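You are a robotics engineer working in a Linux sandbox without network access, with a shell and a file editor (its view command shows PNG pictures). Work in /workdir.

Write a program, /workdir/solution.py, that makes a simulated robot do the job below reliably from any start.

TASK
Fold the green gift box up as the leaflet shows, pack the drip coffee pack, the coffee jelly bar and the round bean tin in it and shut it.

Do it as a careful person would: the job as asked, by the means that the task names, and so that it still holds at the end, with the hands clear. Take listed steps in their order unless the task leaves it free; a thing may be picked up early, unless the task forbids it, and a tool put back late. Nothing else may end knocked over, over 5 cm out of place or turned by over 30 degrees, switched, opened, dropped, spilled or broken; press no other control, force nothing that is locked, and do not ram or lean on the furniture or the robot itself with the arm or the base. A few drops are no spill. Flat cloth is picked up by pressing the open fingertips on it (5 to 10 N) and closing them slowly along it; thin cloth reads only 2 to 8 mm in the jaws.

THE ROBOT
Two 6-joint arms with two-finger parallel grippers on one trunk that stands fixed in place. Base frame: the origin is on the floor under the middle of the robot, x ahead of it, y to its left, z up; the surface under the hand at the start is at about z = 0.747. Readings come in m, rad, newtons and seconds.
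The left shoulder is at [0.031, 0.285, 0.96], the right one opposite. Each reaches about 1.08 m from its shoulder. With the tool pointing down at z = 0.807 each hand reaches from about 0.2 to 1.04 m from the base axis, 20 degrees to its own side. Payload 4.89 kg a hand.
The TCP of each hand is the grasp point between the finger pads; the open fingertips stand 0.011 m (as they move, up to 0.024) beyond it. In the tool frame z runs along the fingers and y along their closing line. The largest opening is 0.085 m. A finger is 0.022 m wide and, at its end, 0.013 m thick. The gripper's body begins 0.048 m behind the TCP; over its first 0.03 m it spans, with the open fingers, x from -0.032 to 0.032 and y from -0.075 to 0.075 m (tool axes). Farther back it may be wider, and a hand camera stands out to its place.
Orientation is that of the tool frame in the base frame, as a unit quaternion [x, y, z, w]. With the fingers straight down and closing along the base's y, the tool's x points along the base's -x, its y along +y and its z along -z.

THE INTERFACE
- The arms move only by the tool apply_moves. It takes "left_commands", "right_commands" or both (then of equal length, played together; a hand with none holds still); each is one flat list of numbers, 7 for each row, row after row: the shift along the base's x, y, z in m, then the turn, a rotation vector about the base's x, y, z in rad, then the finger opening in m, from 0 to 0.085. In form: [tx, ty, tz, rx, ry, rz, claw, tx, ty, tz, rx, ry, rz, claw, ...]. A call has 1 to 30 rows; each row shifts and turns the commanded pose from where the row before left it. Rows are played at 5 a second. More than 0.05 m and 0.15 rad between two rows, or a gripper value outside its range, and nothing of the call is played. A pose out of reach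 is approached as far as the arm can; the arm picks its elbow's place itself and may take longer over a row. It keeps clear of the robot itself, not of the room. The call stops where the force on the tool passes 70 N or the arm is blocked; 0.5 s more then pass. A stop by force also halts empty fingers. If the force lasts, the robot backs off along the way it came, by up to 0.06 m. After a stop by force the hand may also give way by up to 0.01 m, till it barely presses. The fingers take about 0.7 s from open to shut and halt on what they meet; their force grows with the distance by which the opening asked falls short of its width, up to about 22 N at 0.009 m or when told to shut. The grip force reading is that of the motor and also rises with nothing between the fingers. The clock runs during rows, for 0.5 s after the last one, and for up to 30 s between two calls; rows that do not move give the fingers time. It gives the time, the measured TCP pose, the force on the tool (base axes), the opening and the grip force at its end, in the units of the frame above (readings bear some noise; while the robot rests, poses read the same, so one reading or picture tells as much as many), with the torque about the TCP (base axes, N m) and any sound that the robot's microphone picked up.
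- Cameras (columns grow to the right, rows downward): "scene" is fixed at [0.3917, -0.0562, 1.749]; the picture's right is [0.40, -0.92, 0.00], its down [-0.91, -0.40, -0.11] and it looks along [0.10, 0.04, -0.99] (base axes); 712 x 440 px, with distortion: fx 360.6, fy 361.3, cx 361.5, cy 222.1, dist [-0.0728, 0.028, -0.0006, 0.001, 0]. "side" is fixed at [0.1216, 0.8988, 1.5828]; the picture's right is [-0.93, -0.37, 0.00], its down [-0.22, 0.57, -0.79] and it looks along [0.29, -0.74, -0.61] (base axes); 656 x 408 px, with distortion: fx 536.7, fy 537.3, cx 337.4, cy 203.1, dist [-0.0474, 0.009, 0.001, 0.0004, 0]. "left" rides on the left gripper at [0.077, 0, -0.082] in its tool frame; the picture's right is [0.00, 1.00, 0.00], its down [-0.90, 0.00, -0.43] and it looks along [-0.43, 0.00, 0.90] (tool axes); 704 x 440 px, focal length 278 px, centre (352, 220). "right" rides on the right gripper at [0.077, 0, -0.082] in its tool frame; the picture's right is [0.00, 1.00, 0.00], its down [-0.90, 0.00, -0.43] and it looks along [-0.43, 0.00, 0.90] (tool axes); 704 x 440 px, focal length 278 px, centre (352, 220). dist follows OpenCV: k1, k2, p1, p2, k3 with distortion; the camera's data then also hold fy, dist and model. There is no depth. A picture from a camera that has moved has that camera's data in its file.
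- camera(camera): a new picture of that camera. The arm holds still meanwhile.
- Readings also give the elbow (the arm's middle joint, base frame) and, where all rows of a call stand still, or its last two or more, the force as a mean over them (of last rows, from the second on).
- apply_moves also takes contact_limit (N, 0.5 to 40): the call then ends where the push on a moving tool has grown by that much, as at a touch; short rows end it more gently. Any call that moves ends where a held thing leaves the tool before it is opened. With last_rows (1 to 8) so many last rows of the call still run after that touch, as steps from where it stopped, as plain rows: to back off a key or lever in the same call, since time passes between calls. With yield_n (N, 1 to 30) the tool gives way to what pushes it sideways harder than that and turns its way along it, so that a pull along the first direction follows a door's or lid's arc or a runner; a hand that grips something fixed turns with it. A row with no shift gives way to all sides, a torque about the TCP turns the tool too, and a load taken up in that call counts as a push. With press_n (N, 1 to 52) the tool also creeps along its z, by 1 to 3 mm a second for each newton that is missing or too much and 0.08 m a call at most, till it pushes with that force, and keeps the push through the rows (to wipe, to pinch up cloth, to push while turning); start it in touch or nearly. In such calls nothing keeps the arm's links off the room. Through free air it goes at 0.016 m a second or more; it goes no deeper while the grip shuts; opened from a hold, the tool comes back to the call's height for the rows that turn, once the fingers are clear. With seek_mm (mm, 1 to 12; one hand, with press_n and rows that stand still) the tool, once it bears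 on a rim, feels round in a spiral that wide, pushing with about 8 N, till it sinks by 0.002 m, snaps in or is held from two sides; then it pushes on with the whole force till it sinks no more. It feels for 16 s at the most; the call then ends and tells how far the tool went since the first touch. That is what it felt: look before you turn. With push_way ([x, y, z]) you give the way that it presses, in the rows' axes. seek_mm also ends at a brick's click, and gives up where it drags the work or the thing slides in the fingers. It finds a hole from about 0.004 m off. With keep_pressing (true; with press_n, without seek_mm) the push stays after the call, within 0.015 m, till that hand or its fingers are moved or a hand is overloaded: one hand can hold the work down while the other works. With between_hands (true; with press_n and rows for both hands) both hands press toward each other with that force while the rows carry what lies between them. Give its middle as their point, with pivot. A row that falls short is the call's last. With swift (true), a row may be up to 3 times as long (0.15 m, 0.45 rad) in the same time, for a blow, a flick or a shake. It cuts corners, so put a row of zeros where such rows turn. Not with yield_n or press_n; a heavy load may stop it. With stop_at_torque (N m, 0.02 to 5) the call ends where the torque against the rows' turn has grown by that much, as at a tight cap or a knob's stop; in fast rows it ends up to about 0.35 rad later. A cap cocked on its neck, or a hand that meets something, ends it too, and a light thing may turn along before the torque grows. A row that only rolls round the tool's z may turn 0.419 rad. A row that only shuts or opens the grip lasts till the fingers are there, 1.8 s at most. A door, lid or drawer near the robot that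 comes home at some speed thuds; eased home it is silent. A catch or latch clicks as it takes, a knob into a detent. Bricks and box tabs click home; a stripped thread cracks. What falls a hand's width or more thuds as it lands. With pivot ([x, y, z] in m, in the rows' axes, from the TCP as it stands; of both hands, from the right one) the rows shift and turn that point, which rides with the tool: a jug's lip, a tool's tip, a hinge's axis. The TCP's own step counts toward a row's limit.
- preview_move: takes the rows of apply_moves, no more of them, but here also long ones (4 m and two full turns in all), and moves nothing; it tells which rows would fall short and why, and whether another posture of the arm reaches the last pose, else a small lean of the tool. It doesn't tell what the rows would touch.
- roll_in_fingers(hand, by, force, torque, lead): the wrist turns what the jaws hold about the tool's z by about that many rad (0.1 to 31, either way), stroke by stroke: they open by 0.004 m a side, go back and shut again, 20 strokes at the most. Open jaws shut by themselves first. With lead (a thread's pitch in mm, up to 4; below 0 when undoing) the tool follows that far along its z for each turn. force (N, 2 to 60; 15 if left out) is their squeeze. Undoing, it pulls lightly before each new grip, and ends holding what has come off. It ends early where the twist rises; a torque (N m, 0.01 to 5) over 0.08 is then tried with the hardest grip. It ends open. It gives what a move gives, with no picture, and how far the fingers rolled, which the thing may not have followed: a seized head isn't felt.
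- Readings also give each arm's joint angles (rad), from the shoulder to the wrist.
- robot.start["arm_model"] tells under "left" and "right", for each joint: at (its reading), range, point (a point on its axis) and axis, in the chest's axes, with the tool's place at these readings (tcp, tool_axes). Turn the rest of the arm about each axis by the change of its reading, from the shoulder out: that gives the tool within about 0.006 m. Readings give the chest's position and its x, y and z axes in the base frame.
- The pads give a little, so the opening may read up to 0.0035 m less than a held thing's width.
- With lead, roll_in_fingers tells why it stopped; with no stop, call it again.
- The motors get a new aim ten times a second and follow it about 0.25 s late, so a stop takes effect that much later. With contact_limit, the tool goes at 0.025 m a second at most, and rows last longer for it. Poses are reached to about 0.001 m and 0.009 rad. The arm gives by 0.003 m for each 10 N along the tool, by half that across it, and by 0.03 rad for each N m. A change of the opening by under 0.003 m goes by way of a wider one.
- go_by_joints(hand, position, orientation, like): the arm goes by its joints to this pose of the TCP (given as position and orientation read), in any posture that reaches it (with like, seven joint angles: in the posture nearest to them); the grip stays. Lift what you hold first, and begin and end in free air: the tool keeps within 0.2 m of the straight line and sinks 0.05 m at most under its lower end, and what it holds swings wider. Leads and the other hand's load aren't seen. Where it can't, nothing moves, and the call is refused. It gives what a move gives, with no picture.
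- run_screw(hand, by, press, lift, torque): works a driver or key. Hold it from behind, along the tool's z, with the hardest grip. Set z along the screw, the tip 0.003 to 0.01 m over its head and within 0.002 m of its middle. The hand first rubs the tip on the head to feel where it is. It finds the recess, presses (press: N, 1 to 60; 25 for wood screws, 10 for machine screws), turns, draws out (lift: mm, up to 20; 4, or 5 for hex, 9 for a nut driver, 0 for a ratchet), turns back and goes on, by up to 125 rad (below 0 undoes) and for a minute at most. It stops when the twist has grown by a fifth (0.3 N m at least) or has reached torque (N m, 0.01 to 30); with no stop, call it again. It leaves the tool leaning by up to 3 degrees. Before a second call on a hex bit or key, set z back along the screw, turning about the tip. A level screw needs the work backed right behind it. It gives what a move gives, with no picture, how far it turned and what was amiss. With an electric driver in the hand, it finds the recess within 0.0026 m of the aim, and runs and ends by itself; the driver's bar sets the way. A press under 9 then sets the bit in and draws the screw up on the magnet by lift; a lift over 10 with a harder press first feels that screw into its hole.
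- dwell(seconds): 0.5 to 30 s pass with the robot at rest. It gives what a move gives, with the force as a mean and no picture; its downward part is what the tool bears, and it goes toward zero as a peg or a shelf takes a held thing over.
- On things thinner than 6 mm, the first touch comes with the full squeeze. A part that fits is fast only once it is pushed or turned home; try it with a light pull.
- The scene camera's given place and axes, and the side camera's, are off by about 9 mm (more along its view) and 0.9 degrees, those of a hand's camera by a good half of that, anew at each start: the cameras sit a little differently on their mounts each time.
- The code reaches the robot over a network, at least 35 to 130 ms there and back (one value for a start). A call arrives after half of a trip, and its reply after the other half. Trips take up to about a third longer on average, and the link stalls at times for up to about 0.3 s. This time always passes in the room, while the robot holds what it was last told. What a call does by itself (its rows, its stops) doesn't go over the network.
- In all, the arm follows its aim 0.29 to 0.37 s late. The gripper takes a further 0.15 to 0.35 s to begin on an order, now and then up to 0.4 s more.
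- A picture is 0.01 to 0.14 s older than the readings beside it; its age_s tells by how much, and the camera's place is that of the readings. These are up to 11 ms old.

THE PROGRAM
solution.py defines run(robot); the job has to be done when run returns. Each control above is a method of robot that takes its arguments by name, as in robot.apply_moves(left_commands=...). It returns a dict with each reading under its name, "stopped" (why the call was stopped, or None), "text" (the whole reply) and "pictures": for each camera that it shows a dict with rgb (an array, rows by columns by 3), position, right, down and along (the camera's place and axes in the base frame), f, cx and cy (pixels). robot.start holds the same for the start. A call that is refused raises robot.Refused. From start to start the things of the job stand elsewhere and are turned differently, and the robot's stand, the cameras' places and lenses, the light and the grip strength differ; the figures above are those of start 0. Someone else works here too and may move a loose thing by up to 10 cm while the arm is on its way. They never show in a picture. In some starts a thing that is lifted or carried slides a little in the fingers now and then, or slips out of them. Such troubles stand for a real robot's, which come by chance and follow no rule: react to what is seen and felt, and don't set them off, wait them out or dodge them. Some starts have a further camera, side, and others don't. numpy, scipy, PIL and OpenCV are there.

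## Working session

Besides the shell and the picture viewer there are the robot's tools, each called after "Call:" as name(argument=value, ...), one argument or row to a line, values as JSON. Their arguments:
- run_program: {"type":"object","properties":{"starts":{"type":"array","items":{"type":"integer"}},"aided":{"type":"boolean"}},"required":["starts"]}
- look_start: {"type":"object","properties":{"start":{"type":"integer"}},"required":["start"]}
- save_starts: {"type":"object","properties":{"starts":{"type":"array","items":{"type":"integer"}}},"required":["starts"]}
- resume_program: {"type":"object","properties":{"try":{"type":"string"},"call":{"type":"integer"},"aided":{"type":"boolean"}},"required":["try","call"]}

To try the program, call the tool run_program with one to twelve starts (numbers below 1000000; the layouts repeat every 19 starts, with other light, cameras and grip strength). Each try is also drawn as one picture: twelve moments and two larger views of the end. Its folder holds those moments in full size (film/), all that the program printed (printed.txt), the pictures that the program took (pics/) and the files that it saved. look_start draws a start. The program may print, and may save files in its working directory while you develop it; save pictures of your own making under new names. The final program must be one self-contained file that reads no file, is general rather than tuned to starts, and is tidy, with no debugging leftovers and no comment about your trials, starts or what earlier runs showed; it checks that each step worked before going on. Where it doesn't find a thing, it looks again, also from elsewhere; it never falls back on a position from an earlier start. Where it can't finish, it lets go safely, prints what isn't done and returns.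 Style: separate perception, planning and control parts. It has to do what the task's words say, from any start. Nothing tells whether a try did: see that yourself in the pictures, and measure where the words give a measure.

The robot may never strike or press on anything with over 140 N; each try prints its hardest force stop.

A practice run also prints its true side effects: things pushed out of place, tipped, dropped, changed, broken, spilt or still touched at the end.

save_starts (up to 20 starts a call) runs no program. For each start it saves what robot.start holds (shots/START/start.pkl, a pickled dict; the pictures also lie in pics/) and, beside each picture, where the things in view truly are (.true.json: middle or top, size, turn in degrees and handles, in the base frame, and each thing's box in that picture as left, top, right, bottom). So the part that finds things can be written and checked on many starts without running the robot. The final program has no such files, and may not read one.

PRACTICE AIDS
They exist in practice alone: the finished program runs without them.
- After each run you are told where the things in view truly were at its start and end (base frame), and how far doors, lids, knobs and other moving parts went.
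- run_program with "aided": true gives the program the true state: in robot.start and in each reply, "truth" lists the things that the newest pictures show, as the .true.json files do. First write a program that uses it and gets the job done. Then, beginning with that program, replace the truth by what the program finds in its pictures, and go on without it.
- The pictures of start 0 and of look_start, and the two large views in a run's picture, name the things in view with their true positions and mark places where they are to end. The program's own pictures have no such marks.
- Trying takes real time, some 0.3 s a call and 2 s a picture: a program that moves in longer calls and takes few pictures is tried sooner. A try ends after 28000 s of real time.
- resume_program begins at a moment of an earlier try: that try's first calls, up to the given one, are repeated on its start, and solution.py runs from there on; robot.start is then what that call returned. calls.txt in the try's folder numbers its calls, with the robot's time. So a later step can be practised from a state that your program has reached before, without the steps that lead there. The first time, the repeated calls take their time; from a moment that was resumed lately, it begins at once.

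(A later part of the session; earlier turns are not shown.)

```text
truly, parts that move: green gift box left lid wing turns from 90 (shut) to 0 (open) degrees: 0 at the start, 0 to 92.8 on the way, 89 at the end; green gift box left back ear turns from 90 (shut) to 0 (open) degrees: 0 at the start, 0 to 138.1 on the way, 89.5 at the end; green gift box left inner wall turns from 90 (shut) to 0 (open) degrees: 0 at the start, 0 to 105.9 on the way, 90.5 at the end; green gift box left wall top turns from 90 (shut) to 0 (open) degrees: 0 at the start, 0 to 102.9 on the way, 88.9 at the end; green gift box left outer wall turns from 90 (shut) to 0 (open) degrees: -0 at the start, -0.3 to 90.8 on the way, 89.6 at the end; green gift box lid turns from 90 (shut) to 0 (open) degrees: -0 at the start, -7.6 to 90.5 on the way, 90.5 at the end; green gift box back wall turns from 90 (shut) to 0 (open) degrees: -0 at the start, -0.1 to 89.8 on the way, 89.8 at the end; green gift box tuck flap turns from 90 (shut) to 0 (open) degrees: -0 at the start, -0 to 135.7 on the way, 89.1 at the end
The box is folded, packed and shut.

start 343: the program ran to its end; ended at 854 s after 603 calls; force stops 0; side effects: none; picture: runs/089_start343/film.png
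truly, at the start (base frame, m): green gift box middle [0.687, -0.023, 0.748], turned -108.0 degrees; drip coffee pack middle [0.653, 0.31, 0.758], turned 94.0 degrees; green gift box inside top [0.691, -0.024, 0.749], turned -108.0 degrees; coffee jelly bar middle [0.779, 0.296, 0.757], turned -14.0 degrees; round bean tin middle [0.582, -0.368, 0.758], turned -103.0 degrees; green gift box right inner wall middle [0.628, -0.205, 0.748], turned to 0.0 degrees (shut 90.0, open 0.0); green gift box right wall top middle [0.639, -0.173, 0.748], turned to 0.0 degrees (shut 90.0, open 0.0); green gift box right outer wall middle [0.649, -0.14, 0.748], turned to -0.0 degrees (shut 90.0, open 0.0); green gift box right front ear middle [0.57, -0.104, 0.748], turned to -0.0 degrees (shut 90.0, open 0.0); green gift box right back ear middle [0.735, -0.158, 0.748], turned to 0.0 degrees (shut 90.0, open 0.0); green gift box right lid wing middle [0.822, -0.179, 0.748], turned to 0.0 degrees (shut 90.0, open 0.0); green gift box front wall middle [0.604, 0.004, 0.748], turned to 0.0 degrees (shut 90.0, open 0.0); green gift box back wall middle [0.771, -0.05, 0.748], turned to -0.0 degrees (shut 90.0, open 0.0); green gift box lid middle [0.854, -0.077, 0.748], turned to -0.0 degrees (shut 90.0, open 0.0); green gift box left front ear middle [0.64, 0.111, 0.748], turned to -0.0 degrees (shut 90.0, open 0.0); green gift box left outer wall middle [0.725, 0.094, 0.748], turned to -0.0 degrees (shut 90.0, open 0.0)
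truly, at the end (base frame, m): green gift box middle [0.603, 0.111, 0.748], turned -94.0 degrees; drip coffee pack middle [0.612, 0.163, 0.76], turned 174.0 degrees; green gift box inside top [0.607, 0.11, 0.749], turned -94.0 degrees; coffee jelly bar middle [0.598, 0.047, 0.759], turned -6.0 degrees; round bean tin middle [0.596, 0.085, 0.771], turned 73.0 degrees; green gift box left wall top middle [0.61, 0.199, 0.812], turned to 88.6 degrees (shut 90.0, open 0.0); green gift box right wall top middle [0.597, 0.022, 0.812], turned to 87.7 degrees (shut 90.0, open 0.0); green gift box left lid wing middle [0.611, 0.193, 0.788], turned to 89.0 degrees (shut 90.0, open 0.0); green gift box left outer wall middle [0.61, 0.201, 0.78], turned to 89.6 degrees (shut 90.0, open 0.0); green gift box right lid wing middle [0.598, 0.028, 0.788], turned to 89.0 degrees (shut 90.0, open 0.0); green gift box left front ear middle [0.579, 0.202, 0.779], turned to 89.5 degrees (shut 90.0, open 0.0); green gift box left inner wall middle [0.61, 0.196, 0.781], turned to 90.8 degrees (shut 90.0, open 0.0); green gift box right outer wall middle [0.596, 0.02, 0.78], turned to 89.6 degrees (shut 90.0, open 0.0); green gift box right back ear middle [0.628, 0.02, 0.779], turned to 89.5 degrees (shut 90.0, open 0.0); green gift box right inner wall middle [0.597, 0.025, 0.781], turned to 91.7 degrees (shut 90.0, open 0.0); green gift box left back ear middle [0.642, 0.197, 0.779], turned to 89.5 degrees (shut 90.0, open 0.0)
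truly, parts that move: green gift box right inner wall turns from 90 (shut) to 0 (open) degrees: 0 at the start, 0 to 93 on the way, 91.7 at the end; green gift box right wall top turns from 90 (shut) to 0 (open) degrees: 0 at the start, 0 to 103.7 on the way, 87.7 at the end; green gift box right outer wall turns from 90 (shut) to 0 (open) degrees: -0 at the start, -0.3 to 92.6 on the way, 89.6 at the end; green gift box right front ear turns from 90 (shut) to 0 (open) degrees: -0 at the start, -0 to 134.3 on the way, 89.5 at the end; green gift box right back ear turns from 90 (shut) to 0 (open) degrees: 0 at the start, 0 to 141 on the way, 89.5 at the end; green gift box right lid wing turns from 90 (shut) to 0 (open) degrees: 0 at the start, -8.9 to 93.5 on the way, 89 at the end; green gift box front wall turns from 90 (shut) to 0 (open) degrees: 0 at the start, -24.7 to 136.3 on the way, 89 at the end; green gift box back wall turns from 90 (shut) to 0 (open) degrees: -0 at the start, -0 to 133.3 on the way, 89.3 at the end
Trouble: stopped in row 7 (right hand): the held thing left the tool.
Trouble: the round bean tin is not where it was.
Trouble: the round bean tin is not where it was.
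The box is folded, packed and shut.

start 344: the program ran to its end; ended at 827 s after 555 calls; force stops 0; side effects: none; picture: runs/089_start344/film.png
truly, at the start (base frame, m): green gift box middle [0.577, 0.059, 0.748], turned -86.0 degrees; drip coffee pack middle [0.732, 0.291, 0.758], turned 34.0 degrees; green gift box inside top [0.581, 0.059, 0.749], turned -86.0 degrees; coffee jelly bar middle [0.576, 0.313, 0.758], turned 148.0 degrees; round bean tin middle [0.676, -0.263, 0.758], turned 147.0 degrees; green gift box right inner wall middle [0.591, -0.132, 0.748], turned to -0.0 degrees (shut 90.0, open 0.0); green gift box right wall top middle [0.589, -0.098, 0.748], turned to -0.0 degrees (shut 90.0, open 0.0); green gift box right outer wall middle [0.586, -0.064, 0.748], turned to -0.0 degrees (shut 90.0, open 0.0); green gift box right back ear middle [0.671, -0.047, 0.748], turned to 0.0 degrees (shut 90.0, open 0.0); green gift box right front ear middle [0.499, -0.061, 0.748], turned to -0.0 degrees (shut 90.0, open 0.0); green gift box right lid wing middle [0.76, -0.034, 0.748], turned to 0.0 degrees (shut 90.0, open 0.0); green gift box back wall middle [0.664, 0.066, 0.748], turned to 0.0 degrees (shut 90.0, open 0.0); green gift box front wall middle [0.489, 0.052, 0.748], turned to -0.0 degrees (shut 90.0, open 0.0); green gift box left inner wall middle [0.562, 0.249, 0.748], turned to -0.0 degrees (shut 90.0, open 0.0); green gift box lid middle [0.751, 0.072, 0.748], turned to -0.0 degrees (shut 90.0, open 0.0); green gift box left wall top middle [0.565, 0.216, 0.748], turned to -0.0 degrees (shut 90.0, open 0.0)
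truly, at the end (base frame, m): green gift box middle [0.595, 0.111, 0.748], turned -90.0 degrees; drip coffee pack middle [0.598, 0.164, 0.76], turned 1.0 degrees; green gift box inside top [0.599, 0.112, 0.749], turned -90.0 degrees; coffee jelly bar middle [0.601, 0.052, 0.759], turned -180.0 degrees; round bean tin middle [0.595, 0.101, 0.76], turned 149.0 degrees; green gift box left wall top middle [0.595, 0.2, 0.812], turned to 88.3 degrees (shut 90.0, open 0.0); green gift box right wall top middle [0.596, 0.023, 0.812], turned to 88.9 degrees (shut 90.0, open 0.0); green gift box left lid wing middle [0.596, 0.194, 0.788], turned to 89.0 degrees (shut 90.0, open 0.0); green gift box left outer wall middle [0.595, 0.203, 0.78], turned to 89.6 degrees (shut 90.0, open 0.0); green gift box left inner wall middle [0.595, 0.197, 0.781], turned to 91.0 degrees (shut 90.0, open 0.0); green gift box right lid wing middle [0.597, 0.029, 0.788], turned to 89.0 degrees (shut 90.0, open 0.0); green gift box left back ear middle [0.626, 0.2, 0.779], turned to 89.5 degrees (shut 90.0, open 0.0); green gift box left front ear middle [0.564, 0.2, 0.778], turned to 89.5 degrees (shut 90.0, open 0.0); green gift box right outer wall middle [0.596, 0.02, 0.78], turned to 89.6 degrees (shut 90.0, open 0.0); green gift box right inner wall middle [0.596, 0.026, 0.781], turned to 90.5 degrees (shut 90.0, open 0.0); green gift box right front ear middle [0.565, 0.023, 0.778], turned to 89.5 degrees (shut 90.0, open 0.0)
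truly, parts that move: green gift box right inner wall turns from 90 (shut) to 0 (open) degrees: -0 at the start, -0 to 94 on the way, 90.5 at the end; green gift box right wall top turns from 90 (shut) to 0 (open) degrees: -0 at the start, -0.3 to 102.9 on the way, 88.9 at the end; green gift box right outer wall turns from 90 (shut) to 0 (open) degrees: -0 at the start, -0 to 90.4 on the way, 89.6 at the end; green gift box right back ear turns from 90 (shut) to 0 (open) degrees: 0 at the start, 0 to 140.7 on the way, 89.5 at the end; green gift box right front ear turns from 90 (shut) to 0 (open) degrees: -0 at the start, -0 to 130.5 on the way, 89.5 at the end; green gift box right lid wing turns from 90 (shut) to 0 (open) degrees: 0 at the start, -9.2 to 98.5 on the way, 89 at the end; green gift box back wall turns from 90 (shut) to 0 (open) degrees: 0 at the start, -0.1 to 89.8 on the way, 89.2 at the end; green gift box front wall turns from 90 (shut) to 0 (open) degrees: -0 at the start, -26.2 to 136.8 on the way, 91.1 at the end
Trouble: stopped in row 7 (right hand): the held thing left the tool.
The box is folded, packed and shut.

start 345: the program ran to its end; ended at 755 s after 477 calls; force stops 0; side effects: none; picture: runs/089_start345/film.png
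truly, at the start (base frame, m): green gift box middle [0.642, 0.098, 0.748], turned -72.0 degrees; drip coffee pack middle [0.875, 0.339, 0.758], turned 31.0 degrees; green gift box inside top [0.646, 0.099, 0.749], turned -72.0 degrees; coffee jelly bar middle [0.854, 0.203, 0.759], turned 39.0 degrees; round bean tin middle [0.691, -0.2, 0.758], turned 104.0 degrees; green gift box right front ear middle [0.595, -0.037, 0.748], turned to -0.0 degrees (shut 90.0, open 0.0); green gift box right inner wall middle [0.701, -0.084, 0.748], turned to -0.0 degrees (shut 90.0, open 0.0); green gift box right wall top middle [0.69, -0.052, 0.748], turned to -0.0 degrees (shut 90.0, open 0.0); green gift box right outer wall middle [0.68, -0.019, 0.748], turned to -0.0 degrees (shut 90.0, open 0.0); green gift box left inner wall middle [0.584, 0.28, 0.748], turned to -0.0 degrees (shut 90.0, open 0.0); green gift box left back ear middle [0.69, 0.232, 0.748], turned to 0.0 degrees (shut 90.0, open 0.0); green gift box left wall top middle [0.594, 0.247, 0.748], turned to -0.0 degrees (shut 90.0, open 0.0); green gift box front wall middle [0.559, 0.071, 0.748], turned to 0.0 degrees (shut 90.0, open 0.0); green gift box right back ear middle [0.759, 0.016, 0.748], turned to 0.0 degrees (shut 90.0, open 0.0); green gift box left outer wall middle [0.604, 0.215, 0.748], turned to 0.0 degrees (shut 90.0, open 0.0); green gift box left lid wing middle [0.777, 0.253, 0.748], turned to 0.0 degrees (shut 90.0, open 0.0)
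truly, at the end (base frame, m): green gift box middle [0.612, 0.068, 0.748], turned -92.0 degrees; drip coffee pack middle [0.619, 0.121, 0.76], turned -3.0 degrees; green gift box inside top [0.616, 0.067, 0.749], turned -92.0 degrees; coffee jelly bar middle [0.612, 0.01, 0.759], turned -3.0 degrees; round bean tin middle [0.613, 0.059, 0.76], turned 98.0 degrees; green gift box right wall top middle [0.608, -0.021, 0.812], turned to 88.1 degrees (shut 90.0, open 0.0); green gift box left wall top middle [0.615, 0.156, 0.812], turned to 88.6 degrees (shut 90.0, open 0.0); green gift box right lid wing middle [0.608, -0.015, 0.787], turned to 89.1 degrees (shut 90.0, open 0.0); green gift box right outer wall middle [0.608, -0.023, 0.78], turned to 89.6 degrees (shut 90.0, open 0.0); green gift box left lid wing middle [0.615, 0.15, 0.787], turned to 89.1 degrees (shut 90.0, open 0.0); green gift box left outer wall middle [0.615, 0.159, 0.78], turned to 89.6 degrees (shut 90.0, open 0.0); green gift box right inner wall middle [0.608, -0.018, 0.781], turned to 91.3 degrees (shut 90.0, open 0.0); green gift box right back ear middle [0.639, -0.022, 0.778], turned to 89.5 degrees (shut 90.0, open 0.0); green gift box left inner wall middle [0.615, 0.153, 0.781], turned to 90.8 degrees (shut 90.0, open 0.0); green gift box left front ear middle [0.583, 0.157, 0.779], turned to 89.5 degrees (shut 90.0, open 0.0); green gift box right front ear middle [0.576, -0.02, 0.779], turned to 89.5 degrees (shut 90.0, open 0.0)
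truly, parts that move: green gift box right front ear turns from 90 (shut) to 0 (open) degrees: -0 at the start, -0 to 136.8 on the way, 89.5 at the end; green gift box right inner wall turns from 90 (shut) to 0 (open) degrees: -0 at the start, -0 to 99.4 on the way, 91.3 at the end; green gift box right wall top turns from 90 (shut) to 0 (open) degrees: -0 at the start, -0 to 96.1 on the way, 88.1 at the end; green gift box right outer wall turns from 90 (shut) to 0 (open) degrees: -0 at the start, -0 to 96.1 on the way, 89.6 at the end; green gift box left inner wall turns from 90 (shut) to 0 (open) degrees: -0 at the start, -0 to 96.3 on the way, 90.8 at the end; green gift box left back ear turns from 90 (shut) to 0 (open) degrees: 0 at the start, 0 to 137.4 on the way, 89.5 at the end; green gift box left wall top turns from 90 (shut) to 0 (open) degrees: -0 at the start, -0.1 to 99.6 on the way, 88.6 at the end; green gift box front wall turns from 90 (shut) to 0 (open) degrees: 0 at the start, -26.3 to 135.5 on the way, 89 at the end
The box is folded, packed and shut.

start 346: the program ran to its end; ended at 806 s after 539 calls; force stops 0; side effects: none; picture: runs/089_start346/film.png
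truly, at the start (base frame, m): green gift box middle [0.591, 0.075, 0.748], turned -53.0 degrees; drip coffee pack middle [0.657, 0.33, 0.759], turned -118.0 degrees; green gift box inside top [0.594, 0.078, 0.749], turned -53.0 degrees; coffee jelly bar middle [0.762, 0.303, 0.759], turned -56.0 degrees; round bean tin middle [0.691, -0.338, 0.758], turned 154.0 degrees; green gift box left lid wing middle [0.668, 0.266, 0.748], turned to -0.0 degrees (shut 90.0, open 0.0); green gift box right front ear middle [0.589, -0.067, 0.748], turned to -0.0 degrees (shut 90.0, open 0.0); green gift box left back ear middle [0.592, 0.218, 0.748], turned to 0.0 degrees (shut 90.0, open 0.0); green gift box left inner wall middle [0.476, 0.228, 0.748], turned to -0.0 degrees (shut 90.0, open 0.0); green gift box right wall top middle [0.685, -0.051, 0.748], turned to -0.0 degrees (shut 90.0, open 0.0); green gift box front wall middle [0.52, 0.023, 0.748], turned to -0.0 degrees (shut 90.0, open 0.0); green gift box right inner wall middle [0.705, -0.078, 0.748], turned to -0.0 degrees (shut 90.0, open 0.0); green gift box right outer wall middle [0.664, -0.023, 0.748], turned to -0.0 degrees (shut 90.0, open 0.0); green gift box left wall top middle [0.496, 0.201, 0.748], turned to -0.0 degrees (shut 90.0, open 0.0); green gift box left outer wall middle [0.517, 0.174, 0.748], turned to 0.0 degrees (shut 90.0, open 0.0); green gift box lid middle [0.731, 0.18, 0.748], turned to 0.0 degrees (shut 90.0, open 0.0)
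truly, at the end (base frame, m): green gift box middle [0.591, 0.07, 0.748], turned -90.0 degrees; drip coffee pack middle [0.594, 0.122, 0.76], turned 179.0 degrees; green gift box inside top [0.595, 0.07, 0.749], turned -90.0 degrees; coffee jelly bar middle [0.592, 0.013, 0.759], turned -1.0 degrees; round bean tin middle [0.588, 0.061, 0.76], turned -180.0 degrees; green gift box right wall top middle [0.591, -0.019, 0.812], turned to 87.2 degrees (shut 90.0, open 0.0); green gift box left wall top middle [0.591, 0.159, 0.812], turned to 88.2 degrees (shut 90.0, open 0.0); green gift box right lid wing middle [0.591, -0.013, 0.788], turned to 89.0 degrees (shut 90.0, open 0.0); green gift box left lid wing middle [0.591, 0.153, 0.788], turned to 89.0 degrees (shut 90.0, open 0.0); green gift box right outer wall middle [0.591, -0.021, 0.78], turned to 89.6 degrees (shut 90.0, open 0.0); green gift box left outer wall middle [0.591, 0.161, 0.78], turned to 89.6 degrees (shut 90.0, open 0.0); green gift box right inner wall middle [0.591, -0.016, 0.781], turned to 92.1 degrees (shut 90.0, open 0.0); green gift box left inner wall middle [0.591, 0.156, 0.781], turned to 91.1 degrees (shut 90.0, open 0.0); green gift box right back ear middle [0.622, -0.019, 0.778], turned to 89.5 degrees (shut 90.0, open 0.0); green gift box right front ear middle [0.56, -0.019, 0.778], turned to 89.5 degrees (shut 90.0, open 0.0); green gift box left front ear middle [0.56, 0.159, 0.778], turned to 89.5 degrees (shut 90.0, open 0.0)
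truly, parts that move: green gift box left lid wing turns from 90 (shut) to 0 (open) degrees: -0 at the start, -0 to 96 on the way, 89 at the end; green gift box right front ear turns from 90 (shut) to 0 (open) degrees: -0 at the start, -0 to 134.2 on the way, 89.5 at the end; green gift box left back ear turns from 90 (shut) to 0 (open) degrees: 0 at the start, 0 to 138.2 on the way, 89.5 at the end; green gift box left inner wall turns from 90 (shut) to 0 (open) degrees: -0 at the start, -0 to 96.1 on the way, 91.1 at the end; green gift box right wall top turns from 90 (shut) to 0 (open) degrees: -0 at the start, -0.2 to 101.9 on the way, 87.2 at the end; green gift box front wall turns from 90 (shut) to 0 (open) degrees: -0 at the start, -25.1 to 137 on the way, 90 at the end; green gift box right inner wall turns from 90 (shut) to 0 (open) degrees: -0 at the start, -0 to 92.8 on the way, 92.1 at the end; green gift box right outer wall turns from 90 (shut) to 0 (open) degrees: -0 at the start, -0.4 to 90.4 on the way, 89.6 at the end
Trouble: stopped in row 9 (right hand): the held thing left the tool.
Trouble: stopped in row 8 (right hand): the held thing left the tool.
The box is folded, packed and shut.

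start 347: the program ran to its end; ended at 694 s after 437 calls; force stops 0; side effects: none; picture: runs/089_start347/film.png
truly, at the start (base frame, m): green gift box middle [0.719, 0.025, 0.748], turned 125.0 degrees; drip coffee pack middle [0.633, 0.453, 0.758], turned 66.0 degrees; green gift box inside top [0.715, 0.022, 0.749], turned 125.0 degrees; coffee jelly bar middle [0.96, 0.32, 0.757], turned -126.0 degrees; round bean tin middle [0.655, -0.379, 0.758], turned 170.0 degrees; green gift box left lid wing middle [0.637, -0.164, 0.748], turned to 0.0 degrees (shut 90.0, open 0.0); green gift box tuck flap middle [0.508, -0.125, 0.748], turned to -0.0 degrees (shut 90.0, open 0.0); green gift box lid middle [0.576, -0.077, 0.748], turned to -0.0 degrees (shut 90.0, open 0.0); green gift box right inner wall middle [0.608, 0.18, 0.748], turned to 0.0 degrees (shut 90.0, open 0.0); green gift box left back ear middle [0.714, -0.118, 0.748], turned to 0.0 degrees (shut 90.0, open 0.0); green gift box right wall top middle [0.628, 0.153, 0.748], turned to 0.0 degrees (shut 90.0, open 0.0); green gift box back wall middle [0.647, -0.026, 0.748], turned to -0.0 degrees (shut 90.0, open 0.0); green gift box right outer wall middle [0.648, 0.125, 0.748], turned to -0.0 degrees (shut 90.0, open 0.0); green gift box right front ear middle [0.724, 0.167, 0.748], turned to -0.0 degrees (shut 90.0, open 0.0); green gift box right lid wing middle [0.514, 0.01, 0.748], turned to 0.0 degrees (shut 90.0, open 0.0); green gift box right back ear middle [0.583, 0.067, 0.748], turned to 0.0 degrees (shut 90.0, open 0.0)
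truly, at the end (base frame, m): green gift box middle [0.648, 0.067, 0.748], turned -90.0 degrees; drip coffee pack middle [0.65, 0.117, 0.76], turned -3.0 degrees; green gift box inside top [0.652, 0.067, 0.749], turned -90.0 degrees; coffee jelly bar middle [0.651, 0.007, 0.759], turned -180.0 degrees; round bean tin middle [0.648, 0.057, 0.76], turned 171.0 degrees; green gift box right wall top middle [0.648, -0.022, 0.812], turned to 88.4 degrees (shut 90.0, open 0.0); green gift box left wall top middle [0.647, 0.155, 0.812], turned to 87.6 degrees (shut 90.0, open 0.0); green gift box right lid wing middle [0.648, -0.016, 0.788], turned to 89.0 degrees (shut 90.0, open 0.0); green gift box left lid wing middle [0.646, 0.15, 0.788], turned to 89.0 degrees (shut 90.0, open 0.0); green gift box right outer wall middle [0.648, -0.024, 0.78], turned to 89.6 degrees (shut 90.0, open 0.0); green gift box left outer wall middle [0.647, 0.158, 0.78], turned to 89.6 degrees (shut 90.0, open 0.0); green gift box right inner wall middle [0.648, -0.019, 0.781], turned to 90.9 degrees (shut 90.0, open 0.0); green gift box left inner wall middle [0.647, 0.153, 0.781], turned to 91.8 degrees (shut 90.0, open 0.0); green gift box right front ear middle [0.617, -0.022, 0.779], turned to 89.5 degrees (shut 90.0, open 0.0); green gift box right back ear middle [0.679, -0.022, 0.778], turned to 89.5 degrees (shut 90.0, open 0.0); green gift box left front ear middle [0.615, 0.155, 0.779], turned to 89.5 degrees (shut 90.0, open 0.0)
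truly, parts that move: green gift box left lid wing turns from 90 (shut) to 0 (open) degrees: 0 at the start, 0 to 92 on the way, 89 at the end; green gift box tuck flap turns from 90 (shut) to 0 (open) degrees: -0 at the start, -0 to 135 on the way, 90.3 at the end; green gift box lid turns from 90 (shut) to 0 (open) degrees: -0 at the start, -7.5 to 89.3 on the way, 89.3 at the end; green gift box right inner wall turns from 90 (shut) to 0 (open) degrees: 0 at the start, 0 to 104.8 on the way, 90.9 at the end; green gift box left back ear turns from 90 (shut) to 0 (open) degrees: 0 at the start, 0 to 137.7 on the way, 89.5 at the end; green gift box right wall top turns from 90 (shut) to 0 (open) degrees: 0 at the start, 0 to 103.5 on the way, 88.4 at the end; green gift box back wall turns from 90 (shut) to 0 (open) degrees: -0 at the start, -0.1 to 90.4 on the way, 90.4 at the end; green gift box right outer wall turns from 90 (shut) to 0 (open) degrees: -0 at the start, -0.5 to 90.4 on the way, 89.6 at the end
The box is folded, packed and shut.

start 348: the program ran to its end; ended at 716 s after 458 calls; force stops 0; side effects: none; picture: runs/089_start348/film.png
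truly, at the start (base frame, m): green gift box middle [0.684, 0.066, 0.748], turned -46.0 degrees; drip coffee pack middle [0.8, 0.398, 0.758], turned -82.0 degrees; green gift box inside top [0.687, 0.069, 0.749], turned -46.0 degrees; coffee jelly bar middle [0.888, 0.399, 0.757], turned -110.0 degrees; round bean tin middle [0.766, -0.199, 0.758], turned 126.0 degrees; green gift box right front ear middle [0.701, -0.075, 0.748], turned to -0.0 degrees (shut 90.0, open 0.0); green gift box front wall middle [0.621, 0.005, 0.748], turned to 0.0 degrees (shut 90.0, open 0.0); green gift box right outer wall middle [0.77, -0.022, 0.748], turned to -0.0 degrees (shut 90.0, open 0.0); green gift box right wall top middle [0.794, -0.046, 0.748], turned to 0.0 degrees (shut 90.0, open 0.0); green gift box right inner wall middle [0.817, -0.07, 0.748], turned to 0.0 degrees (shut 90.0, open 0.0); green gift box left front ear middle [0.543, 0.087, 0.748], turned to -0.0 degrees (shut 90.0, open 0.0); green gift box right back ear middle [0.825, 0.046, 0.748], turned to 0.0 degrees (shut 90.0, open 0.0); green gift box back wall middle [0.747, 0.128, 0.748], turned to -0.0 degrees (shut 90.0, open 0.0); green gift box left outer wall middle [0.598, 0.154, 0.748], turned to -0.0 degrees (shut 90.0, open 0.0); green gift box left wall top middle [0.574, 0.179, 0.748], turned to -0.0 degrees (shut 90.0, open 0.0); green gift box left lid wing middle [0.735, 0.265, 0.748], turned to 0.0 degrees (shut 90.0, open 0.0)
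truly, at the end (base frame, m): green gift box middle [0.662, 0.062, 0.748], turned -89.0 degrees; drip coffee pack middle [0.665, 0.114, 0.76], turned 1.0 degrees; green gift box inside top [0.666, 0.062, 0.749], turned -89.0 degrees; coffee jelly bar middle [0.665, 0.003, 0.759], turned -178.0 degrees; round bean tin middle [0.663, 0.053, 0.76], turned 125.0 degrees; green gift box left wall top middle [0.66, 0.151, 0.812], turned to 88.5 degrees (shut 90.0, open 0.0); green gift box right wall top middle [0.663, -0.026, 0.812], turned to 88.6 degrees (shut 90.0, open 0.0); green gift box left lid wing middle [0.66, 0.145, 0.789], turned to 89.0 degrees (shut 90.0, open 0.0); green gift box right lid wing middle [0.663, -0.021, 0.788], turned to 89.0 degrees (shut 90.0, open 0.0); green gift box left outer wall middle [0.66, 0.153, 0.78], turned to 89.6 degrees (shut 90.0, open 0.0); green gift box right outer wall middle [0.664, -0.029, 0.78], turned to 89.6 degrees (shut 90.0, open 0.0); green gift box left inner wall middle [0.66, 0.148, 0.781], turned to 90.8 degrees (shut 90.0, open 0.0); green gift box right inner wall middle [0.663, -0.024, 0.781], turned to 90.7 degrees (shut 90.0, open 0.0); green gift box left back ear middle [0.691, 0.152, 0.778], turned to 89.5 degrees (shut 90.0, open 0.0); green gift box right front ear middle [0.632, -0.027, 0.778], turned to 89.5 degrees (shut 90.0, open 0.0); green gift box left front ear middle [0.629, 0.15, 0.778], turned to 89.5 degrees (shut 90.0, open 0.0)
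truly, parts that move: green gift box right front ear turns from 90 (shut) to 0 (open) degrees: -0 at the start, -0 to 133.7 on the way, 89.5 at the end; green gift box front wall turns from 90 (shut) to 0 (open) degrees: 0 at the start, -25.3 to 136.4 on the way, 89.9 at the end; green gift box right outer wall turns from 90 (shut) to 0 (open) degrees: -0 at the start, -0.5 to 90.3 on the way, 89.6 at the end; green gift box right wall top turns from 90 (shut) to 0 (open) degrees: 0 at the start, -0.5 to 102.4 on the way, 88.6 at the end; green gift box right inner wall turns from 90 (shut) to 0 (open) degrees: 0 at the start, 0 to 95.5 on the way, 90.7 at the end; green gift box left front ear turns from 90 (shut) to 0 (open) degrees: -0 at the start, -0.1 to 133.5 on the way, 89.5 at the end; green gift box right back ear turns from 90 (shut) to 0 (open) degrees: 0 at the start, 0 to 138.7 on the way, 89.5 at the end; green gift box back wall turns from 90 (shut) to 0 (open) degrees: -0 at the start, -0 to 90.4 on the way, 90.4 at the end
The box is folded, packed and shut.

start 349: the program ran to its end; ended at 823 s after 557 calls; force stops 0; side effects: none; picture: runs/089_start349/film.png
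truly, at the start (base frame, m): green gift box middle [0.696, 0.031, 0.748], turned -69.0 degrees; drip coffee pack middle [0.672, 0.372, 0.758], turned 31.0 degrees; green gift box inside top [0.7, 0.033, 0.749], turned -69.0 degrees; coffee jelly bar middle [0.81, 0.257, 0.757], turned 35.0 degrees; round bean tin middle [0.635, -0.395, 0.758], turned -12.0 degrees; green gift box right front ear middle [0.656, -0.105, 0.748], turned to -0.0 degrees (shut 90.0, open 0.0); green gift box right wall top middle [0.752, -0.116, 0.748], turned to 0.0 degrees (shut 90.0, open 0.0); green gift box right outer wall middle [0.74, -0.084, 0.748], turned to -0.0 degrees (shut 90.0, open 0.0); green gift box right inner wall middle [0.764, -0.147, 0.748], turned to 0.0 degrees (shut 90.0, open 0.0); green gift box front wall middle [0.614, 0.0, 0.748], turned to 0.0 degrees (shut 90.0, open 0.0); green gift box right back ear middle [0.817, -0.044, 0.748], turned to 0.0 degrees (shut 90.0, open 0.0); green gift box left inner wall middle [0.628, 0.21, 0.748], turned to 0.0 degrees (shut 90.0, open 0.0); green gift box back wall middle [0.779, 0.063, 0.748], turned to -0.0 degrees (shut 90.0, open 0.0); green gift box left front ear middle [0.575, 0.106, 0.748], turned to -0.0 degrees (shut 90.0, open 0.0); green gift box left wall top middle [0.64, 0.178, 0.748], turned to 0.0 degrees (shut 90.0, open 0.0); green gift box right lid wing middle [0.899, -0.006, 0.748], turned to 0.0 degrees (shut 90.0, open 0.0)
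truly, at the end (base frame, m): green gift box middle [0.675, 0.058, 0.748], turned -91.0 degrees; drip coffee pack middle [0.679, 0.109, 0.76], turned -3.0 degrees; green gift box inside top [0.679, 0.058, 0.749], turned -91.0 degrees; coffee jelly bar middle [0.669, -0.001, 0.759], turned -3.0 degrees; round bean tin middle [0.671, 0.048, 0.76], turned -13.0 degrees; green gift box right wall top middle [0.673, -0.031, 0.812], turned to 88.3 degrees (shut 90.0, open 0.0); green gift box left wall top middle [0.676, 0.147, 0.812], turned to 88.8 degrees (shut 90.0, open 0.0); green gift box right lid wing middle [0.674, -0.025, 0.786], turned to 89.1 degrees (shut 90.0, open 0.0); green gift box right outer wall middle [0.673, -0.033, 0.78], turned to 89.6 degrees (shut 90.0, open 0.0); green gift box right inner wall middle [0.674, -0.028, 0.781], turned to 91.1 degrees (shut 90.0, open 0.0); green gift box left lid wing middle [0.677, 0.141, 0.786], turned to 89.1 degrees (shut 90.0, open 0.0); green gift box left outer wall middle [0.676, 0.149, 0.78], turned to 89.6 degrees (shut 90.0, open 0.0); green gift box right back ear middle [0.705, -0.031, 0.778], turned to 89.5 degrees (shut 90.0, open 0.0); green gift box right front ear middle [0.642, -0.03, 0.778], turned to 89.5 degrees (shut 90.0, open 0.0); green gift box left inner wall middle [0.676, 0.144, 0.781], turned to 90.6 degrees (shut 90.0, open 0.0); green gift box left front ear middle [0.645, 0.147, 0.778], turned to 89.5 degrees (shut 90.0, open 0.0)
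truly, parts that move: green gift box right front ear turns from 90 (shut) to 0 (open) degrees: -0 at the start, -0 to 124.1 on the way, 89.5 at the end; green gift box right wall top turns from 90 (shut) to 0 (open) degrees: 0 at the start, 0 to 98.5 on the way, 88.3 at the end; green gift box right outer wall turns from 90 (shut) to 0 (open) degrees: -0 at the start, -0.5 to 90.4 on the way, 89.6 at the end; green gift box right inner wall turns from 90 (shut) to 0 (open) degrees: 0 at the start, 0 to 107.5 on the way, 91.1 at the end; green gift box front wall turns from 90 (shut) to 0 (open) degrees: 0 at the start, -25.4 to 137 on the way, 90.1 at the end; green gift box right back ear turns from 90 (shut) to 0 (open) degrees: 0 at the start, 0 to 138.9 on the way, 89.5 at the end; green gift box left inner wall turns from 90 (shut) to 0 (open) degrees: 0 at the start, 0 to 98.2 on the way, 90.6 at the end; green gift box back wall turns from 90 (shut) to 0 (open) degrees: -0 at the start, -0.1 to 135.4 on the way, 90.2 at the end
Trouble: the front wall's edge did not come up.
The box is folded, packed and shut.

start 350: the program ran to its end; ended at 742 s after 480 calls; force stops 0; side effects: none; picture: runs/089_start350/film.png
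truly, at the start (base frame, m): green gift box middle [0.707, 0.159, 0.748], turned -61.0 degrees; drip coffee pack middle [0.71, 0.468, 0.758], turned -36.0 degrees; green gift box inside top [0.71, 0.161, 0.749], turned -61.0 degrees; coffee jelly bar middle [0.882, 0.33, 0.759], turned -61.0 degrees; round bean tin middle [0.702, -0.23, 0.758], turned -28.0 degrees; green gift box left inner wall middle [0.613, 0.326, 0.748], turned to -0.0 degrees (shut 90.0, open 0.0); green gift box left wall top middle [0.63, 0.296, 0.748], turned to -0.0 degrees (shut 90.0, open 0.0); green gift box right front ear middle [0.687, 0.018, 0.748], turned to -0.0 degrees (shut 90.0, open 0.0); green gift box left outer wall middle [0.646, 0.267, 0.748], turned to 0.0 degrees (shut 90.0, open 0.0); green gift box left back ear middle [0.726, 0.3, 0.748], turned to 0.0 degrees (shut 90.0, open 0.0); green gift box left front ear middle [0.576, 0.216, 0.748], turned to 0.0 degrees (shut 90.0, open 0.0); green gift box front wall middle [0.63, 0.116, 0.748], turned to 0.0 degrees (shut 90.0, open 0.0); green gift box left lid wing middle [0.808, 0.339, 0.748], turned to 0.0 degrees (shut 90.0, open 0.0); green gift box right inner wall middle [0.8, -0.007, 0.748], turned to -0.0 degrees (shut 90.0, open 0.0); green gift box right wall top middle [0.784, 0.022, 0.748], turned to -0.0 degrees (shut 90.0, open 0.0); green gift box right outer wall middle [0.767, 0.052, 0.748], turned to -0.0 degrees (shut 90.0, open 0.0)
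truly, at the end (base frame, m): green gift box middle [0.585, 0.063, 0.748], turned -91.0 degrees; drip coffee pack middle [0.59, 0.115, 0.76], turned -2.0 degrees; green gift box inside top [0.589, 0.063, 0.749], turned -91.0 degrees; coffee jelly bar middle [0.585, 0.007, 0.759], turned -1.0 degrees; round bean tin middle [0.584, 0.053, 0.76], turned -28.0 degrees; green gift box right wall top middle [0.583, -0.026, 0.812], turned to 88.3 degrees (shut 90.0, open 0.0); green gift box left wall top middle [0.587, 0.152, 0.812], turned to 88.4 degrees (shut 90.0, open 0.0); green gift box right lid wing middle [0.584, -0.02, 0.786], turned to 89.1 degrees (shut 90.0, open 0.0); green gift box right outer wall middle [0.583, -0.028, 0.78], turned to 89.6 degrees (shut 90.0, open 0.0); green gift box left lid wing middle [0.587, 0.146, 0.786], turned to 89.1 degrees (shut 90.0, open 0.0); green gift box right inner wall middle [0.584, -0.023, 0.781], turned to 91.1 degrees (shut 90.0, open 0.0); green gift box left outer wall middle [0.587, 0.154, 0.78], turned to 89.6 degrees (shut 90.0, open 0.0); green gift box right back ear middle [0.615, -0.026, 0.778], turned to 89.5 degrees (shut 90.0, open 0.0); green gift box left inner wall middle [0.587, 0.149, 0.781], turned to 91.0 degrees (shut 90.0, open 0.0); green gift box right front ear middle [0.552, -0.025, 0.778], turned to 89.5 degrees (shut 90.0, open 0.0); green gift box left front ear middle [0.556, 0.152, 0.778], turned to 89.5 degrees (shut 90.0, open 0.0)
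truly, parts that move: green gift box left inner wall turns from 90 (shut) to 0 (open) degrees: -0 at the start, -0 to 106.7 on the way, 91 at the end; green gift box left wall top turns from 90 (shut) to 0 (open) degrees: -0 at the start, -0.2 to 102.5 on the way, 88.4 at the end; green gift box right front ear turns from 90 (shut) to 0 (open) degrees: -0 at the start, -0 to 138.6 on the way, 89.5 at the end; green gift box left outer wall turns from 90 (shut) to 0 (open) degrees: 0 at the start, -0.5 to 90.5 on the way, 89.6 at the end; green gift box left back ear turns from 90 (shut) to 0 (open) degrees: 0 at the start, 0 to 138 on the way, 89.5 at the end; green gift box left front ear turns from 90 (shut) to 0 (open) degrees: 0 at the start, 0 to 135.3 on the way, 89.5 at the end; green gift box front wall turns from 90 (shut) to 0 (open) degrees: 0 at the start, -23.7 to 136.5 on the way, 90.2 at the end; green gift box left lid wing turns from 90 (shut) to 0 (open) degrees: 0 at the start, 0 to 93.8 on the way, 89.1 at the end
The box is folded, packed and shut.

start 351: the program ran to its end; ended at 785 s after 478 calls; force stops 0; side effects: none; picture: runs/089_start351/film.png
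truly, at the start (base frame, m): green gift box middle [0.751, -0.028, 0.748], turned -83.0 degrees; drip coffee pack middle [0.823, 0.254, 0.758], turned -75.0 degrees; green gift box inside top [0.755, -0.027, 0.749], turned -83.0 degrees; coffee jelly bar middle [0.685, 0.322, 0.757], turned 58.0 degrees; round bean tin middle [0.788, -0.318, 0.758], turned 115.0 degrees; green gift box right front ear middle [0.679, -0.151, 0.748], turned to -0.0 degrees (shut 90.0, open 0.0); green gift box left front ear middle [0.651, 0.074, 0.748], turned to -0.0 degrees (shut 90.0, open 0.0); green gift box left inner wall middle [0.727, 0.162, 0.748], turned to 0.0 degrees (shut 90.0, open 0.0); green gift box right inner wall middle [0.775, -0.217, 0.748], turned to 0.0 degrees (shut 90.0, open 0.0); green gift box right wall top middle [0.771, -0.184, 0.748], turned to 0.0 degrees (shut 90.0, open 0.0); green gift box right outer wall middle [0.766, -0.15, 0.748], turned to -0.0 degrees (shut 90.0, open 0.0); green gift box left wall top middle [0.731, 0.128, 0.748], turned to 0.0 degrees (shut 90.0, open 0.0); green gift box front wall middle [0.664, -0.039, 0.748], turned to 0.0 degrees (shut 90.0, open 0.0); green gift box left outer wall middle [0.736, 0.094, 0.748], turned to -0.0 degrees (shut 90.0, open 0.0); green gift box right back ear middle [0.851, -0.129, 0.748], turned to 0.0 degrees (shut 90.0, open 0.0)
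truly, at the end (base frame, m): green gift box middle [0.654, 0.066, 0.748], turned -88.0 degrees; green gift box inside top [0.658, 0.066, 0.749], turned -88.0 degrees; round bean tin middle [0.653, 0.056, 0.76], turned 115.0 degrees; green gift box left wall top middle [0.65, 0.155, 0.812], turned to 89.0 degrees (shut 90.0, open 0.0); green gift box right wall top middle [0.658, -0.022, 0.812], turned to 87.3 degrees (shut 90.0, open 0.0); green gift box left lid wing middle [0.651, 0.149, 0.786], turned to 89.1 degrees (shut 90.0, open 0.0); green gift box left outer wall middle [0.65, 0.157, 0.78], turned to 89.6 degrees (shut 90.0, open 0.0); green gift box right lid wing middle [0.659, -0.017, 0.786], turned to 89.1 degrees (shut 90.0, open 0.0); green gift box right outer wall middle [0.658, -0.025, 0.78], turned to 89.6 degrees (shut 90.0, open 0.0); green gift box left inner wall middle [0.65, 0.152, 0.781], turned to 90.4 degrees (shut 90.0, open 0.0); green gift box right inner wall middle [0.658, -0.02, 0.781], turned to 92.0 degrees (shut 90.0, open 0.0); green gift box right front ear middle [0.626, -0.024, 0.779], turned to 89.5 degrees (shut 90.0, open 0.0); green gift box left front ear middle [0.618, 0.153, 0.779], turned to 89.5 degrees (shut 90.0, open 0.0); green gift box right back ear middle [0.689, -0.021, 0.778], turned to 89.5 degrees (shut 90.0, open 0.0); green gift box lid middle [0.655, 0.066, 0.81], turned to 92.1 degrees (shut 90.0, open 0.0); green gift box back wall middle [0.71, 0.069, 0.78], turned to 90.0 degrees (shut 90.0, open 0.0)
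truly, parts that move: green gift box right front ear turns from 90 (shut) to 0 (open) degrees: -0 at the start, -0 to 132.4 on the way, 89.5 at the end; green gift box left front ear turns from 90 (shut) to 0 (open) degrees: -0 at the start, -0 to 137.8 on the way, 89.5 at the end; green gift box left inner wall turns from 90 (shut) to 0 (open) degrees: 0 at the start, 0 to 107.3 on the way, 90.4 at the end; green gift box right inner wall turns from 90 (shut) to 0 (open) degrees: 0 at the start, 0 to 92.8 on the way, 92 at the end; green gift box right wall top turns from 90 (shut) to 0 (open) degrees: 0 at the start, -0.2 to 102.4 on the way, 87.3 at the end; green gift box right outer wall turns from 90 (shut) to 0 (open) degrees: -0 at the start, -0.5 to 91.4 on the way, 89.6 at the end; green gift box left wall top turns from 90 (shut) to 0 (open) degrees: 0 at the start, -0.1 to 102.6 on the way, 89 at the end; green gift box front wall turns from 90 (shut) to 0 (open) degrees: 0 at the start, -24.5 to 136.6 on the way, 88.9 at the end
The box is folded, packed and shut.
```

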